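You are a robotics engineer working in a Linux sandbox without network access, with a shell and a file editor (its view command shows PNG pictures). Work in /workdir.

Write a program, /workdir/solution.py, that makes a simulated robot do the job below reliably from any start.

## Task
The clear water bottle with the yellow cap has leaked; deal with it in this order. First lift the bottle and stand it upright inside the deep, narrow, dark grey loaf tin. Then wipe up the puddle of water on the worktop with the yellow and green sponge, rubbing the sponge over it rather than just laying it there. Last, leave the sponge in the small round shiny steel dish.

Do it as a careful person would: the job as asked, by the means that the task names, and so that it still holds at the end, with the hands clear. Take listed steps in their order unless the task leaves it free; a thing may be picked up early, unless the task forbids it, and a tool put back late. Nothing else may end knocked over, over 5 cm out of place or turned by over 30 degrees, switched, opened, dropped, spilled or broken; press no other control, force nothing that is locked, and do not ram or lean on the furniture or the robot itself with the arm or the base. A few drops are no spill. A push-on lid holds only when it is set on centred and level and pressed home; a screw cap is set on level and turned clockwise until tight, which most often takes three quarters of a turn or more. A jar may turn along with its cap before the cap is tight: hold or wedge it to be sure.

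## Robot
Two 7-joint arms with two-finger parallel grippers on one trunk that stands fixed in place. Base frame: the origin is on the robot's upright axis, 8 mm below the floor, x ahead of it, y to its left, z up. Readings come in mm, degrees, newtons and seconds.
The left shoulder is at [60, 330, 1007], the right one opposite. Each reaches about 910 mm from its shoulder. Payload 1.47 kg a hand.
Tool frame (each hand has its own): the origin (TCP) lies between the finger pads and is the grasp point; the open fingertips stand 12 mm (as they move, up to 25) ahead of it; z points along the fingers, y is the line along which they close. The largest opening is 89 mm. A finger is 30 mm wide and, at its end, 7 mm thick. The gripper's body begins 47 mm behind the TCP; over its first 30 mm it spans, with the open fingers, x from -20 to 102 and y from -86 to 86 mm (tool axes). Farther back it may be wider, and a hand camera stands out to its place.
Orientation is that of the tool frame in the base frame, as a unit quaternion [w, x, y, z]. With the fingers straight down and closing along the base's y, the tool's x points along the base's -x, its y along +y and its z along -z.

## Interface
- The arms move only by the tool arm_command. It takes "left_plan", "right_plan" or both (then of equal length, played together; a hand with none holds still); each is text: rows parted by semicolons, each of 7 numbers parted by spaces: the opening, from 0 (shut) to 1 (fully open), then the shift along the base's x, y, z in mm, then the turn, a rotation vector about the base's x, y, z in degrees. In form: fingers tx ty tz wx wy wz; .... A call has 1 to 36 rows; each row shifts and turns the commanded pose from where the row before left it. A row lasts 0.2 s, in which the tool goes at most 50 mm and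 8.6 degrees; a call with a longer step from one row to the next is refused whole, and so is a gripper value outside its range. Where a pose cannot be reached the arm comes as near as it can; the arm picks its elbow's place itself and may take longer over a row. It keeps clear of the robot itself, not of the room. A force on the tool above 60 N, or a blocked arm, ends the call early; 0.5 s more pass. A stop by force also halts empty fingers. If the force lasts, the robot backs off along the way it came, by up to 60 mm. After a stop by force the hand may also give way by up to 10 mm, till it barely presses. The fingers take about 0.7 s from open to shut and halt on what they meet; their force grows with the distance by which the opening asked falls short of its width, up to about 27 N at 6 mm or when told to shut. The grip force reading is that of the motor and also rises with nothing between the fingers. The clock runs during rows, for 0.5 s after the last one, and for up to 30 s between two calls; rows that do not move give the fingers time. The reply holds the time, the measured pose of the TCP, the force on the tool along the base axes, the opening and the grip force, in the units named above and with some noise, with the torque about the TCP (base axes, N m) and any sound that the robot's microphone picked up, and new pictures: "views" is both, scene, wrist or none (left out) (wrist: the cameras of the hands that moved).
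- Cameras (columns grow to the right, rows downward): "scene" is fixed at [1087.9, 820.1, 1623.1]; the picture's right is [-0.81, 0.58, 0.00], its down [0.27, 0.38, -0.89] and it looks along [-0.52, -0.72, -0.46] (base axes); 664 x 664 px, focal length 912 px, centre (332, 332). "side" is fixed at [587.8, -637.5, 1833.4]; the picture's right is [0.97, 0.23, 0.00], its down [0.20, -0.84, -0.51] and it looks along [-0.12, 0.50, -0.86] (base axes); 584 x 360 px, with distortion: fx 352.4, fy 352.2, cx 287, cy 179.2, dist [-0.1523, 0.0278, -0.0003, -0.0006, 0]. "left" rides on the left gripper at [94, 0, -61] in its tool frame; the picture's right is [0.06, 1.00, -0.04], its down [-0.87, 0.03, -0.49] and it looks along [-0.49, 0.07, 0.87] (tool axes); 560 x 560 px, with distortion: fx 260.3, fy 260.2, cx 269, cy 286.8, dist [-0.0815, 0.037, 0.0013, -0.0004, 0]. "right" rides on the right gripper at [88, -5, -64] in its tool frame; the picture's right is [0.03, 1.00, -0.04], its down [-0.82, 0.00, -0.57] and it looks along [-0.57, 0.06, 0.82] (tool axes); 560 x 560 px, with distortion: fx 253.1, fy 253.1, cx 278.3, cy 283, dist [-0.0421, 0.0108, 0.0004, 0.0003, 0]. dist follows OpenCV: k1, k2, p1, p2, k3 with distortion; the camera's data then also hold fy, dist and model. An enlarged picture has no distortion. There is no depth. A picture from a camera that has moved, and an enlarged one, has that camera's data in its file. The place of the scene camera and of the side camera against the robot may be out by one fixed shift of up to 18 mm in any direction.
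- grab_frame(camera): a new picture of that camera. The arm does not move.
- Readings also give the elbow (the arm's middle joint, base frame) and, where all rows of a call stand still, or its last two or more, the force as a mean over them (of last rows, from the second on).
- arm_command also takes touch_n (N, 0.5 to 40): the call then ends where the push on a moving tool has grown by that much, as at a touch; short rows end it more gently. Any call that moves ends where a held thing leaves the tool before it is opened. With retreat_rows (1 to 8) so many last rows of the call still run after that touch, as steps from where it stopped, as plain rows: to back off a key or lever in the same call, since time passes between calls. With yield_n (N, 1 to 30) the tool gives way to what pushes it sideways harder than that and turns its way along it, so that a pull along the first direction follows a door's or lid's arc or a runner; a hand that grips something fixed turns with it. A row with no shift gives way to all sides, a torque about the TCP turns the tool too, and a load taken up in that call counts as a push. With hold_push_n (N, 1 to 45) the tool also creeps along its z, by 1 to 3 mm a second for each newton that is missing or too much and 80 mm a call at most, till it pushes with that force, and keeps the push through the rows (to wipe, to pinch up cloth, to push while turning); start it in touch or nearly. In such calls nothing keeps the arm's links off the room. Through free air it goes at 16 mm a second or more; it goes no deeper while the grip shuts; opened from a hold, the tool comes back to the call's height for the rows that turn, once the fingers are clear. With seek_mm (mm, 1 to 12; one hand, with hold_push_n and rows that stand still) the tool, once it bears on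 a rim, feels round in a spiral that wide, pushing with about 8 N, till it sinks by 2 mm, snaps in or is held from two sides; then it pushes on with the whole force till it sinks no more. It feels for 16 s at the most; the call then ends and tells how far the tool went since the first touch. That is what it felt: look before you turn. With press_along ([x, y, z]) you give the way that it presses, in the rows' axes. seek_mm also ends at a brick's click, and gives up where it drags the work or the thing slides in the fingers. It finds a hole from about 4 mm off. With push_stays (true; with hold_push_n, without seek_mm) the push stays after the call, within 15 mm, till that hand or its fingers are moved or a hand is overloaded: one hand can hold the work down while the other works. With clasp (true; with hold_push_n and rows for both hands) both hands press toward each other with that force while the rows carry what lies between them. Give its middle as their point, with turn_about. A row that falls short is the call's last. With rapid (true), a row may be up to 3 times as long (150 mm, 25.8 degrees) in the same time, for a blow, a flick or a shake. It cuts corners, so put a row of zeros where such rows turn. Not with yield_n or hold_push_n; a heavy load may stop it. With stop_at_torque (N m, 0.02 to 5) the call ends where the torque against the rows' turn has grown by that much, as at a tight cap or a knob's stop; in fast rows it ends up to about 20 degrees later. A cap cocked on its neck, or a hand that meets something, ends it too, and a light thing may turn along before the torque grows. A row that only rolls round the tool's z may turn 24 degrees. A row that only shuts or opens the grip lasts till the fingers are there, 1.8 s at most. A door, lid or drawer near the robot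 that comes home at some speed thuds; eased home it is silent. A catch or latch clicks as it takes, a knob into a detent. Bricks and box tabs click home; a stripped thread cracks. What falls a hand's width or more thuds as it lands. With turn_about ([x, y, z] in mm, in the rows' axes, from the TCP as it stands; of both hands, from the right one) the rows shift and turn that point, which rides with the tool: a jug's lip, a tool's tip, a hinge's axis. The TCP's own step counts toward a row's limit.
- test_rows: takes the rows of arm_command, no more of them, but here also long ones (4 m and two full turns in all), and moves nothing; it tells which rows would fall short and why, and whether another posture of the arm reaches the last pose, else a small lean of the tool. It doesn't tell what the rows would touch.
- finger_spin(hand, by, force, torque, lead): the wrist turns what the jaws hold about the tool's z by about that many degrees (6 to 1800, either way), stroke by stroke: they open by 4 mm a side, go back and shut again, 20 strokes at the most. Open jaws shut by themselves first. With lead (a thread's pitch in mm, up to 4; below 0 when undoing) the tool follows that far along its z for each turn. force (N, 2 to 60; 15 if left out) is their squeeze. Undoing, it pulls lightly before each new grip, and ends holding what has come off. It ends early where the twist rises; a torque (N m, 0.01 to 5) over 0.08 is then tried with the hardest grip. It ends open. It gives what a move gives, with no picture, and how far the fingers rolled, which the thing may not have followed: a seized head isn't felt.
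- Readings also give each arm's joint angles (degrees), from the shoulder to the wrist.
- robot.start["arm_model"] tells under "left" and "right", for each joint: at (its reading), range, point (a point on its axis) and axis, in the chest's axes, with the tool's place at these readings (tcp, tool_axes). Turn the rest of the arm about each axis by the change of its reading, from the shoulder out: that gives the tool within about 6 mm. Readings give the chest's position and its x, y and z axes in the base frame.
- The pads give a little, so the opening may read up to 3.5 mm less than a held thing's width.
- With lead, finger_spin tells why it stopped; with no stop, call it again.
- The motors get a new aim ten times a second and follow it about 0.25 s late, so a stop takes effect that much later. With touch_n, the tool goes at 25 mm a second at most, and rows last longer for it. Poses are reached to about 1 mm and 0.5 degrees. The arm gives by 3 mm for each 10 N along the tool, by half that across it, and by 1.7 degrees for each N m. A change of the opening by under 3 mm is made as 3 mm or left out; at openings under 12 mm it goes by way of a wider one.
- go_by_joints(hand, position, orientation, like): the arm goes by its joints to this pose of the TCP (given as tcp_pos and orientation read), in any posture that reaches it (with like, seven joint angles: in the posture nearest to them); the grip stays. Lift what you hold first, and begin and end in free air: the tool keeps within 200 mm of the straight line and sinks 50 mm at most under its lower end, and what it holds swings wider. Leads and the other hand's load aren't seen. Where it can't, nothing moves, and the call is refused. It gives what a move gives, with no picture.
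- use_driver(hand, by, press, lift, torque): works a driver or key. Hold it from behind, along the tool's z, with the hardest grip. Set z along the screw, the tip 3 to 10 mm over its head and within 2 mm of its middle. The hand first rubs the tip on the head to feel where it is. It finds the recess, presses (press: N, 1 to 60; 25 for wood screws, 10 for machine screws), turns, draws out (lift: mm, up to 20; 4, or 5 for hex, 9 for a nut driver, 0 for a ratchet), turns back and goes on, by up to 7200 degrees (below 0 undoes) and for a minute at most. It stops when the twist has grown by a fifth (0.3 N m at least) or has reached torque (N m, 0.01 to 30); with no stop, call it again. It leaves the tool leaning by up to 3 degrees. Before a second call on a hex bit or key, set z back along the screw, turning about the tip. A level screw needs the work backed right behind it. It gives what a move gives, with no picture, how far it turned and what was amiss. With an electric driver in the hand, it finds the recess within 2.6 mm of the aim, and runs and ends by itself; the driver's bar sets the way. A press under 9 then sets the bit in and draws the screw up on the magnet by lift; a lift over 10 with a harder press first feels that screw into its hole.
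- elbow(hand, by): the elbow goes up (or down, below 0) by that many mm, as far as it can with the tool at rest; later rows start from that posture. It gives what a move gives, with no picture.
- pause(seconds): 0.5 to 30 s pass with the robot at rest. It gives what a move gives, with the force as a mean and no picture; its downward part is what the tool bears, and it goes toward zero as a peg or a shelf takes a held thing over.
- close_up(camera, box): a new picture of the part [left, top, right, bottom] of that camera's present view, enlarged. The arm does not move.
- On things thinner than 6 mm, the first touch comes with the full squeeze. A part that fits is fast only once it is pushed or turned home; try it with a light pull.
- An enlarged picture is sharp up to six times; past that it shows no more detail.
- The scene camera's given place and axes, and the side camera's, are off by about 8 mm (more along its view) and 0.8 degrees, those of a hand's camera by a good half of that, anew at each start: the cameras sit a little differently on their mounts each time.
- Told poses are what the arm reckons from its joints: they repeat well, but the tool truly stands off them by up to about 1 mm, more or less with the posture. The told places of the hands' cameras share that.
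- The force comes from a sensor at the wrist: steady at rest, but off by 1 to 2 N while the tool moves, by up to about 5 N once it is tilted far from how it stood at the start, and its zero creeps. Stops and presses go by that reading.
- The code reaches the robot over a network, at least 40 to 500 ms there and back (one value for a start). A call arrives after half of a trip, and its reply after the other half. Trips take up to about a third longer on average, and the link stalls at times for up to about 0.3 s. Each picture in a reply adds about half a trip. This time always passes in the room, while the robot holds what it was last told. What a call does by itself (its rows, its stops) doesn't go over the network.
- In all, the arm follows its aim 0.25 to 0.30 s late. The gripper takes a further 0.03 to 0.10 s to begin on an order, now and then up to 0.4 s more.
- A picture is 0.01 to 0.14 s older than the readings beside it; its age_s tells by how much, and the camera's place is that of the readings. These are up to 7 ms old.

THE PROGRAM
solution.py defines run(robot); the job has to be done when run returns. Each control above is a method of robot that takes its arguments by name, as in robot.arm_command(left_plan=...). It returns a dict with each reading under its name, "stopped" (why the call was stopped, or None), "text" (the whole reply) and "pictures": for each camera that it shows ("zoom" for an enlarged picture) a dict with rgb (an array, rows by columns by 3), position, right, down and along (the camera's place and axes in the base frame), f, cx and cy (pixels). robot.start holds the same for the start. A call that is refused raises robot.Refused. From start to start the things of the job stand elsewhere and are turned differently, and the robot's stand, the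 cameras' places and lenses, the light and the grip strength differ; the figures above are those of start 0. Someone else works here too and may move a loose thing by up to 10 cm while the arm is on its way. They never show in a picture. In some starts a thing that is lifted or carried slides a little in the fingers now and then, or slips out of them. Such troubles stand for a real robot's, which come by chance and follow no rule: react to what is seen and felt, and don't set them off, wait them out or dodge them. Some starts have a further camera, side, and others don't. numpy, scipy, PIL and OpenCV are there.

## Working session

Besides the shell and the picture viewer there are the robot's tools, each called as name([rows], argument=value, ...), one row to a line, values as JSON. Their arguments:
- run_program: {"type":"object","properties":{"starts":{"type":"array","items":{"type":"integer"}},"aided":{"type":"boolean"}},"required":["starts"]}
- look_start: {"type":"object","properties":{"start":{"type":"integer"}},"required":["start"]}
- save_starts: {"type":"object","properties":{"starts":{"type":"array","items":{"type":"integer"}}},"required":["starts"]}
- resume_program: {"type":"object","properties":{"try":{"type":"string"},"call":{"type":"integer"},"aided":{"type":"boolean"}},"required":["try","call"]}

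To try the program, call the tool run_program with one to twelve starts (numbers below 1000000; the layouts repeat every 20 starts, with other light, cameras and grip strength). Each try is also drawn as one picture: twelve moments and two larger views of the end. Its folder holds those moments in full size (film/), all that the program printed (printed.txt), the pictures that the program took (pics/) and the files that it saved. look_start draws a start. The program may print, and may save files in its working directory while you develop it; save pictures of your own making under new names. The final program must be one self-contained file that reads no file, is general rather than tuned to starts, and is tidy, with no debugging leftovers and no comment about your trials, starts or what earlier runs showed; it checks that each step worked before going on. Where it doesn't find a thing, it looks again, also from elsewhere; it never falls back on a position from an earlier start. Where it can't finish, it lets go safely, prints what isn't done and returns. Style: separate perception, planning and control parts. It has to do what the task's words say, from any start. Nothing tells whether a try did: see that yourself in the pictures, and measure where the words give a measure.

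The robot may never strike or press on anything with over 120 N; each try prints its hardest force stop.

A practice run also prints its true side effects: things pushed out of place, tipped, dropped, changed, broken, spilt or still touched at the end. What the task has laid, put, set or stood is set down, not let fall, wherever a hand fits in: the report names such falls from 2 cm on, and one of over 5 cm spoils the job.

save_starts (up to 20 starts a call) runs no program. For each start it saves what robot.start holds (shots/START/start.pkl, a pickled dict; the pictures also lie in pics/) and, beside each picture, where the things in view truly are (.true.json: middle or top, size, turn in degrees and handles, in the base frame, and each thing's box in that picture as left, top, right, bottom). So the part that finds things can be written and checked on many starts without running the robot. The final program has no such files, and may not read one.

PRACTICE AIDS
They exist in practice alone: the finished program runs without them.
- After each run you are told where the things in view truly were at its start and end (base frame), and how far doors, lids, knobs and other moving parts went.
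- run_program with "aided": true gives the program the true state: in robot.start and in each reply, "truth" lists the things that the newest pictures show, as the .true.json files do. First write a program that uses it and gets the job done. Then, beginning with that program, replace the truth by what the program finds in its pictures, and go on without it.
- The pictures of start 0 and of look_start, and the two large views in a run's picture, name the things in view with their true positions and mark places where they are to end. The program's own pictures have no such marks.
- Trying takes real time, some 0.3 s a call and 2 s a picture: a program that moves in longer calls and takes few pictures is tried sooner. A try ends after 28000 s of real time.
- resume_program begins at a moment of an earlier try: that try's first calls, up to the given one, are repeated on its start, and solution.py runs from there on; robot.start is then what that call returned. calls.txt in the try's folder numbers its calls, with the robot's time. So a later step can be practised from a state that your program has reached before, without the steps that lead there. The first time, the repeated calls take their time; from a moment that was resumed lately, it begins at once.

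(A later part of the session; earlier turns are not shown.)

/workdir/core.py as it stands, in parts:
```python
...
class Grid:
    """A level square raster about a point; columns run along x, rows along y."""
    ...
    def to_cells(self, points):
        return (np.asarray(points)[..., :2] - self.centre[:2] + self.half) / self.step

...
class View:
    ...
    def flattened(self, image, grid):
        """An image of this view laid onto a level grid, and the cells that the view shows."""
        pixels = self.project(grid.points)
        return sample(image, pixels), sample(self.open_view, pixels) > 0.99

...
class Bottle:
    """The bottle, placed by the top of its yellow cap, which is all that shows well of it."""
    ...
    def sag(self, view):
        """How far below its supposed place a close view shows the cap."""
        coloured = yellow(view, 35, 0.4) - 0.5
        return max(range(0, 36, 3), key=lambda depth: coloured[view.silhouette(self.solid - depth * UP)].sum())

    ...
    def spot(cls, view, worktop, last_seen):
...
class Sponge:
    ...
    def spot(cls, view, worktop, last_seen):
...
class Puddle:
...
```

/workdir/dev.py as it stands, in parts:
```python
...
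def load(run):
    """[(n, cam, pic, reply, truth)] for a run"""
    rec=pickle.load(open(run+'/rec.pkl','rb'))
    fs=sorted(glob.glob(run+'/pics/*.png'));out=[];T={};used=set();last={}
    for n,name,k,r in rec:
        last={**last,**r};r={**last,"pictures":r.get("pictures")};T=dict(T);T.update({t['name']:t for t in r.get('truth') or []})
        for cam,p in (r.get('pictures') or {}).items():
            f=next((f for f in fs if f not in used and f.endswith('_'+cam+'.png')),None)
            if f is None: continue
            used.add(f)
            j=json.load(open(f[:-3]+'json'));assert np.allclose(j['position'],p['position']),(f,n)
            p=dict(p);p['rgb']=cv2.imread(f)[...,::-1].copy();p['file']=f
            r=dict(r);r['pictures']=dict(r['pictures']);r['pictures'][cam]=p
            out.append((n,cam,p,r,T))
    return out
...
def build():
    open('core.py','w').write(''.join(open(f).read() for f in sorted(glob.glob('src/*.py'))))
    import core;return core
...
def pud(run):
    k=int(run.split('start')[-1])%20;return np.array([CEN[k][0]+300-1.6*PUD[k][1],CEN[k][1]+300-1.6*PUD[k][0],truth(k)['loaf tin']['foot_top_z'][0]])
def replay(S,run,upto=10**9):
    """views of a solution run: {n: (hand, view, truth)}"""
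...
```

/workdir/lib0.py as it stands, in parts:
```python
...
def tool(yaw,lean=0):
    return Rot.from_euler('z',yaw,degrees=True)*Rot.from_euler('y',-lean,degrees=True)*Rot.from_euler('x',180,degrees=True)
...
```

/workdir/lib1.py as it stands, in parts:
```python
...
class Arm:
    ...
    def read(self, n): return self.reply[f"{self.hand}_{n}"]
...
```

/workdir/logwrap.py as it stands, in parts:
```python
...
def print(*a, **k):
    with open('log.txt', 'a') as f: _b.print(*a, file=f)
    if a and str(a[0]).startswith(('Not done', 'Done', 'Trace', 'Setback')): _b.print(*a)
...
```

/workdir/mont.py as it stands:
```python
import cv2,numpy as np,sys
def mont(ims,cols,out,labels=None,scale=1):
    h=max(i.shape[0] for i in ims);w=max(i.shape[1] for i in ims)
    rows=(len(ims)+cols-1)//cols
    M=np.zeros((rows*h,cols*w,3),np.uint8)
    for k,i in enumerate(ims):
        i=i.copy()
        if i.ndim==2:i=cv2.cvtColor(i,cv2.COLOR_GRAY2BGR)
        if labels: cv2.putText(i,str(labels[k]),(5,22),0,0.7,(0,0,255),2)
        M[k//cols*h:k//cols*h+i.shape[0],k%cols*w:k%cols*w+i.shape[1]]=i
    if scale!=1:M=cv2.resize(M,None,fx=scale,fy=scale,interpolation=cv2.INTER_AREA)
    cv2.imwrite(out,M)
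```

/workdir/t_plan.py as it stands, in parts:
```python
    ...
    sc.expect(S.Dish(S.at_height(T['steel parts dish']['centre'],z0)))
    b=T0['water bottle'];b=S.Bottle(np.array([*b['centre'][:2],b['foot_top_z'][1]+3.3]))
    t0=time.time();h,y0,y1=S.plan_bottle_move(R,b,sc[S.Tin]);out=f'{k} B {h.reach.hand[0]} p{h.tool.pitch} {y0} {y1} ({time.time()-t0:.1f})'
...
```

View /workdir/v/a.png

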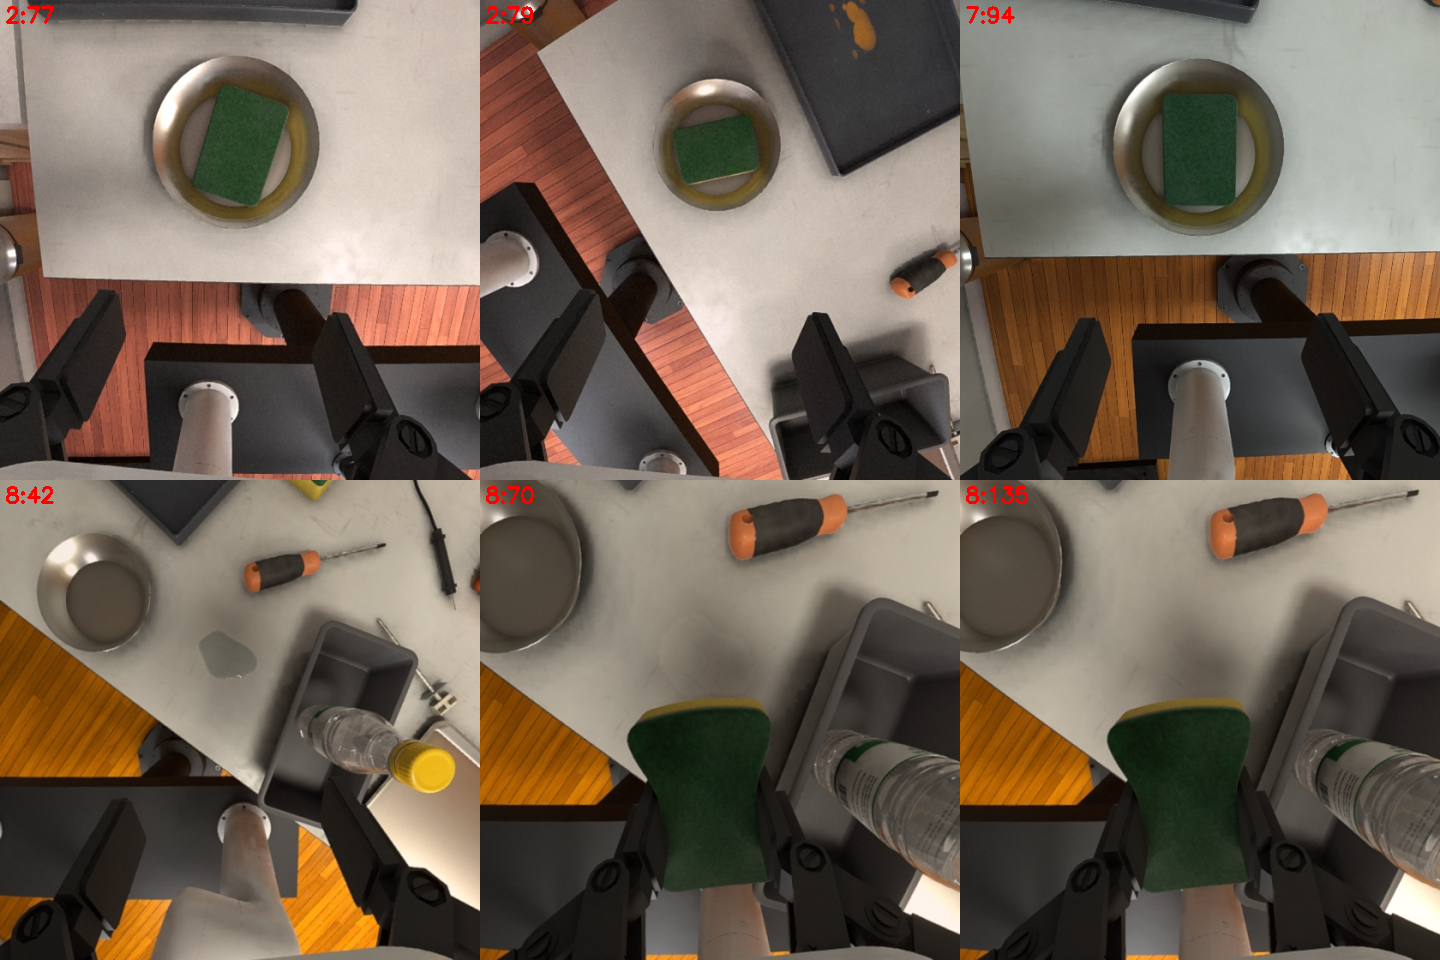

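```bash
cd /workdir && export OMP_NUM_THREADS=1 OPENBLAS_NUM_THREADS=1; rm -f v/a.png; cat > t_wet.py <<'E'
from dev import *
import re
S=build()
def wetviews(run):
    L=open(run+'/log.txt').read().split('\n')
    before=[int(L[i-1].split()[1]) for i,l in enumerate(L) if 'relocate Puddle True' in l]
    after=[int(L[i-1].split()[1]) for i,l in enumerate(L) if l.startswith('wet')]
    return before,after
if __name__=='__main__':
    out=[]
    for run in sorted(glob.glob('runs/008*')+glob.glob('runs/009*')):
        b,a=wetviews(run);a=a[:3]
        V=replay(S,run,max(a))
        p=S.Puddle.spot(V[b[0]][1],914.,S.Puddle(pud(run)[None])).thing
        g=S.Grid(p.place,90.,1.0)
        for n in [b[0]]+a:
            flat,shown=V[n][1].flattened(V[n][1].log_colour,g)
            out.append((run.split('start')[-1]+':%d'%n,p.outline,flat,shown,g.to_cells(p.outline)))
    pickle.dump(out,open('wet.pkl','wb'))
E
time python t_wet.py; python - <<'E'
from dev import *
O=pickle.load(open('wet.pkl','rb'));ims=[];lab=[]
for name,o,flat,shown,c in O:
    b=cv2.GaussianBlur(flat[...,1:].mean(2)-flat[...,0],(0,0),2);d=cv2.GaussianBlur(flat.mean(2),(0,0),1)
    d=d-cv2.medianBlur(np.clip(d*200+200,0,255).astype(np.uint8),41)/200.+1
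    a=np.hstack([np.clip(128+b*2500,0,255),np.clip(128+d*2000,0,255)]).astype(np.uint8)
    ims.append(cv2.cvtColor(a,cv2.COLOR_GRAY2BGR));lab.append(name)
mont(ims,4,'v/a.png',lab)
E
sed -n '/^# 50 /,/^# 72 /p' runs/009_start8/log.txt | cut -c1-150
```

```text
# 50 grab_frame right
    triangulate Sponge True [ 706.4 -430.   903.7] 141.91 [94.05 64.26 31.96] merit 0.032
# 51 101.8 r [691.9, -418.8, 1027.3] ypr -38 10 -0 F [-0.3, 0.3, -0.2] o 73.7 0.1 J -29 29 32 74 -22 73 42 
# 52 102.8 r [694.5, -420.3, 1015.4] ypr -38 10 -0 F [-0.6, 0.3, 0.0] o 73.7 0.1 J -29 29 32 75 -22 71 42 
# 53 106.7 r [705.0, -428.0, 936.1] ypr -38 10 -0 F [0.1, 0.2, -0.4] o 73.7 0.2 J -28 34 29 81 -24 61 44 touch_n 
# 54 grab_frame right
# 55 108.7 r [706.0, -428.3, 940.0] ypr -39 10 0 F [-0.5, 0.3, 3.6] o 44.4 8.2 J -28 34 29 80 -24 62 44 
#    -> sponge [708.0, -430.0, 921.0] None None
# 56 110.1 r [705.2, -428.5, 952.5] ypr -39 10 0 F [-0.2, 0.4, 0.0] o 43.6 6.8 J -28 33 29 79 -23 63 43 
#    -> sponge [708.0, -430.0, 930.0] None None
# 57 114.2 r [693.0, -418.6, 1040.1] ypr -39 10 0 F [-0.1, 0.6, -0.1] o 43.6 7.2 J -28 29 32 71 -22 75 42 
#    -> sponge [695.0, -420.0, 1018.0] None None
# 58 117.8 r [425.0, -283.8, 1041.7] ypr -60 10 -0 F [-0.2, 0.6, -0.2] o 43.6 6.7 J -28 -30 33 129 7 71 59 
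#    -> sponge [426.0, -286.0, 1019.0] None None
# 59 119.2 r [428.4, -290.2, 997.3] ypr -60 10 0 F [-0.3, 0.4, -0.5] o 43.6 6.4 J -27 -28 34 135 7 63 60 
#    -> sponge [430.0, -293.0, 975.0] None None
# 60 121.9 r [433.8, -297.3, 952.4] ypr -60 10 0 F [-0.4, 0.5, -0.1] o 43.6 6.9 J -28 -25 35 140 6 55 61 touch_n 
#    -> sponge [435.0, -299.0, 930.0] None None
# 61 123.7 r [433.9, -298.1, 942.1] ypr -60 10 -0 F [-0.6, 0.5, 1.5] o 44.0 7.8 J -29 -23 36 141 5 54 62 touch_n stopped in row 6 (right hand): the fo
#    -> sponge [435.0, -300.0, 922.0] None None
# 62 131.5 r [437.6, -280.5, 938.4] ypr -60 10 0 F [1.7, -0.1, 4.3] o 44.4 8.1 J -27 -22 37 140 5 53 65 hold_push_n 
#    -> sponge [440.0, -283.0, 921.0] None None
# 63 139.3 r [426.0, -291.4, 937.6] ypr -60 10 -0 F [-2.3, 1.1, 5.3] o 44.4 8.2 J -25 -24 34 143 5 54 63 hold_push_n 
#    -> sponge [426.0, -294.0, 921.0] None None
# 64 147.1 r [447.4, -293.8, 937.5] ypr -60 10 -0 F [-1.6, -1.3, 5.5] o 44.4 7.9 J -26 -19 34 139 2 53 66 hold_push_n 
#    -> sponge [448.0, -297.0, 921.0] None None
# 65 149.5 r [435.0, -301.2, 937.6] ypr -60 10 -0 F [-0.1, -1.5, 5.3] o 44.4 8.2 J -25 -22 32 142 3 53 64 hold_push_n 
#    -> sponge [437.0, -304.0, 921.0] None None
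# 66 150.9 r [433.8, -299.2, 949.8] ypr -60 10 -0 F [-0.2, 0.3, -0.2] o 43.6 7.0 J -25 -23 32 140 3 55 63 
#    -> sponge [435.0, -302.0, 927.0] None None
# 67 152.9 r [426.4, -284.9, 1041.1] ypr -60 10 -0 F [-0.3, 0.1, -0.5] o 43.6 6.9 J -23 -28 29 129 4 71 62 
#    -> sponge [428.0, -287.0, 1019.0] None None
# 68 156.0 r [337.4, -306.7, 1040.6] ypr 5 20 0 F [-0.1, 0.1, -0.4] o 43.6 6.8 J 1 -59 2 154 2 64 -2 
#    -> sponge [344.0, -306.0, 1019.0] None None
# 69 157.0 r [339.8, -307.6, 1039.0] ypr 5 20 -0 F [0.0, 0.2, -0.2] o 43.6 6.6 J 1 -59 2 154 2 64 -2 
#    -> sponge [346.0, -307.0, 1017.0] None None
# 70 grab_frame right
wet 0.6958128078817734
Setback: the worktop is still wet
# 71 160.2 r [338.7, -308.0, 1041.3] ypr 5 20 -0 F [-0.4, -0.1, -0.6] o 43.6 6.8 J 1 -59 2 154 2 64 -2 
#    -> sponge [345.0, -308.0, 1019.0] None None
# 72 161.9 r [420.3, -299.0, 1040.9] ypr 0 10 0 F [-0.3, 0.3, -0.2] o 43.6 7.0 J -1 -31 5 136 2 64 2 
real	1m5.505s
user	1m5.719s
sys	0m7.789s
```

View /workdir/v/a.png

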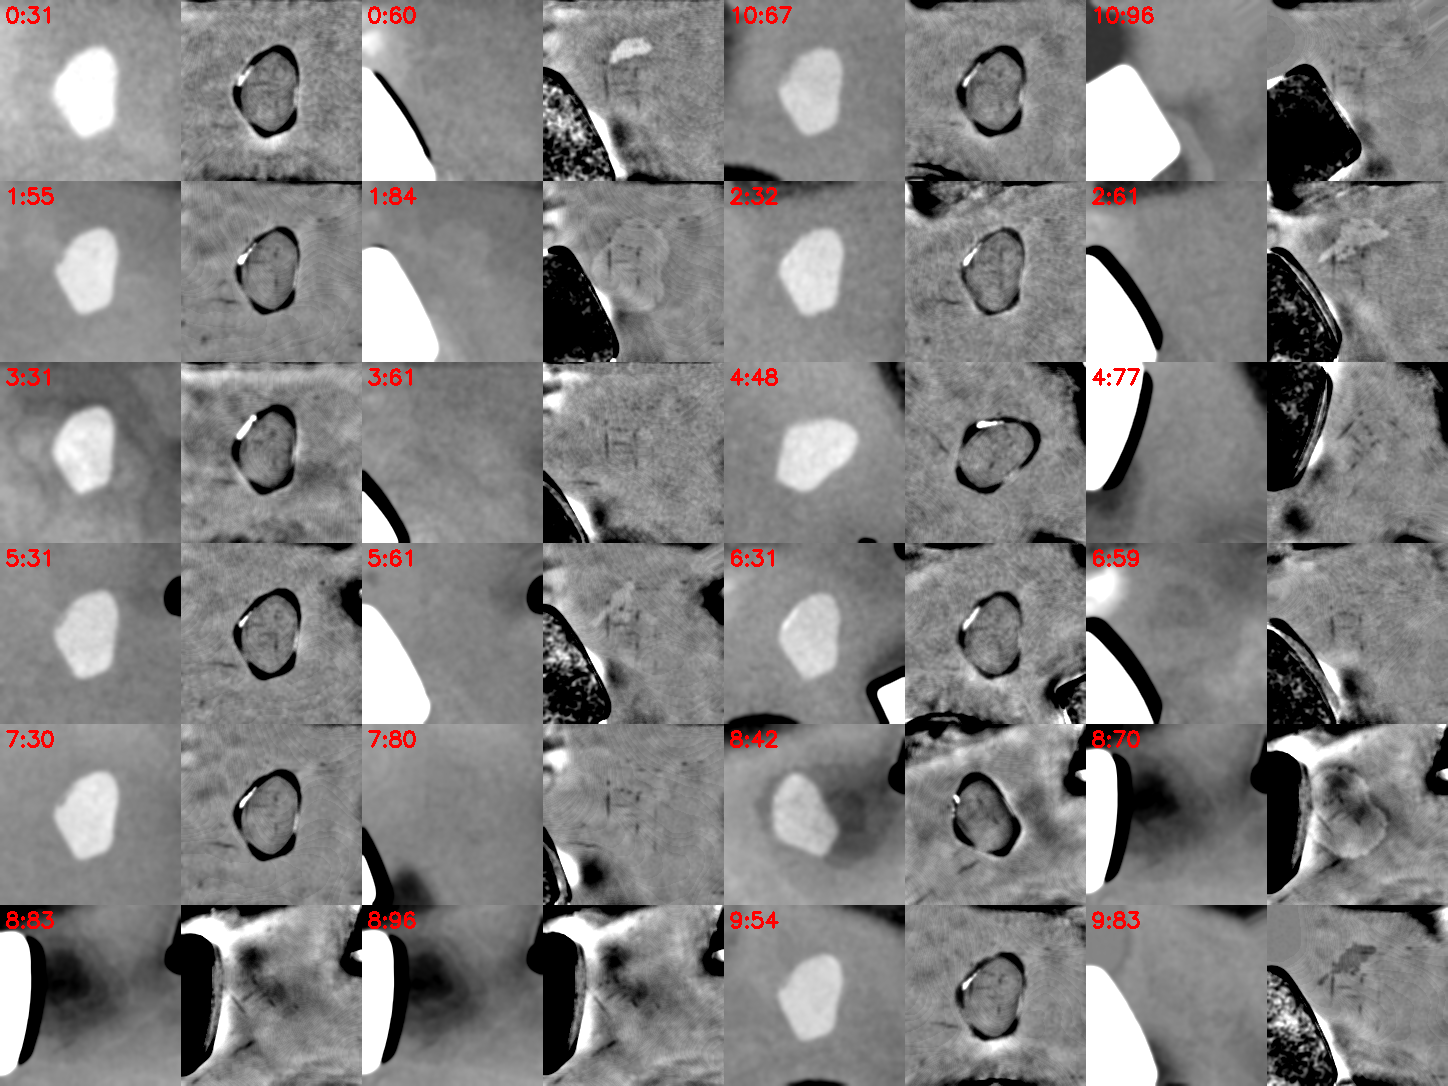

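```bash
cd /workdir && export OMP_NUM_THREADS=1 OPENBLAS_NUM_THREADS=1; grep -H -B1 -- "-> \(steel\|loaf\|baking\|cross\)" runs/00[89]*/log.txt | cut -c1-130 | head -20; cat > t_sag.py <<'E'
from dev import *
S=build()
for run in sorted(sum([glob.glob('runs/'+a+'*') for a in sys.argv[1:]],[])):
    rec=pickle.load(open(run+'/rec.pkl','rb'))
    V=replay(S,run,45)
    o=[]
    for n,(h,v,T) in V.items():
        if 25<v.opening<35:
            top=T['water bottle']['foot_top_z'][1]
            o.append((n,S.Bottle(v.tool.p+[0,0,8]).sag(v),round(v.tool.p[2]+8-top,1)))
    print(run,o)
E
python t_sag.py 006 007 008 009
```

```text
runs/009_start1/log.txt-#    -> sponge [541.0, 290.0, 932.0] None None
runs/009_start1/log.txt:#    -> steel parts dish [541.0, 288.0, 925.0] 126.0 0Traceback (most recent call last):
  File "/workdir/t_sag.py", line 4, in <module>
    rec=pickle.load(open(run+'/rec.pkl','rb'))
                    ~~~~^^^^^^^^^^^^^^^^^^^^^
FileNotFoundError: [Errno 2] No such file or directory: 'runs/006_start0/rec.pkl'
```

```bash
cd /workdir && export OMP_NUM_THREADS=1 OPENBLAS_NUM_THREADS=1; python t_sag.py 007 008 009; grep -i "dish" runs/008_start0/log.txt | head
```

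```text
runs/007_start0 [(19, 6, np.float64(5.2)), (21, 6, np.float64(5.7)), (23, 6, np.float64(5.4)), (25, 6, np.float64(5.2)), (27, 6, np.float64(5.3)), (44, 3, np.float64(2.4))]
runs/007_start10 [(18, 6, np.float64(4.4)), (20, 6, np.float64(3.6)), (22, 6, np.float64(4.9)), (24, 6, np.float64(4.4)), (26, 6, np.float64(4.1)), (43, 6, np.float64(4.4)), (45, 6, np.float64(5.2))]
runs/008_start0 [(18, 0, np.float64(0.9)), (20, 0, np.float64(0.8)), (22, 0, np.float64(0.7))]
runs/008_start10 [(29, 0, np.float64(0.2)), (31, 0, np.float64(0.7)), (33, 0, np.float64(0.6))]
runs/009_start1 [(18, 0, np.float64(0.5)), (20, 0, np.float64(-0.2)), (22, 0, np.float64(0.7))]
runs/009_start2 [(19, 0, np.float64(0.5)), (21, 0, np.float64(1.0)), (23, 0, np.float64(1.2))]
runs/009_start3 [(17, 6, np.float64(5.3)), (19, 6, np.float64(5.7)), (21, 6, np.float64(5.7))]
runs/009_start4 [(36, 0, np.float64(0.3)), (38, 3, np.float64(0.7)), (40, 3, np.float64(0.9))]
runs/009_start5 [(18, 0, np.float64(-0.7)), (20, 3, np.float64(-0.3)), (22, 3, np.float64(-1.0))]
runs/009_start6 [(17, 6, np.float64(5.8)), (19, 6, np.float64(5.6)), (21, 6, np.float64(5.0))]
runs/009_start7 [(17, 3, np.float64(2.1)), (19, 3, np.float64(0.5)), (21, 6, np.float64(3.8))]
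runs/009_start8 [(30, 0, np.float64(2.2)), (32, 0, np.float64(1.4)), (34, 0, np.float64(1.4))]
runs/009_start9 [(17, 0, np.float64(1.5)), (19, 0, np.float64(0.9)), (21, 0, np.float64(0.2))]
    search Dish None [570.5 175.6 914. ] 0.0 1.02 merit 0.153
    relocate Dish True [568.9 177.3 914. ] 0.0 1.04 merit 0.139
    relocate Dish True [570.8 178.  916.6] 0.0 1.02 merit 0.195
```

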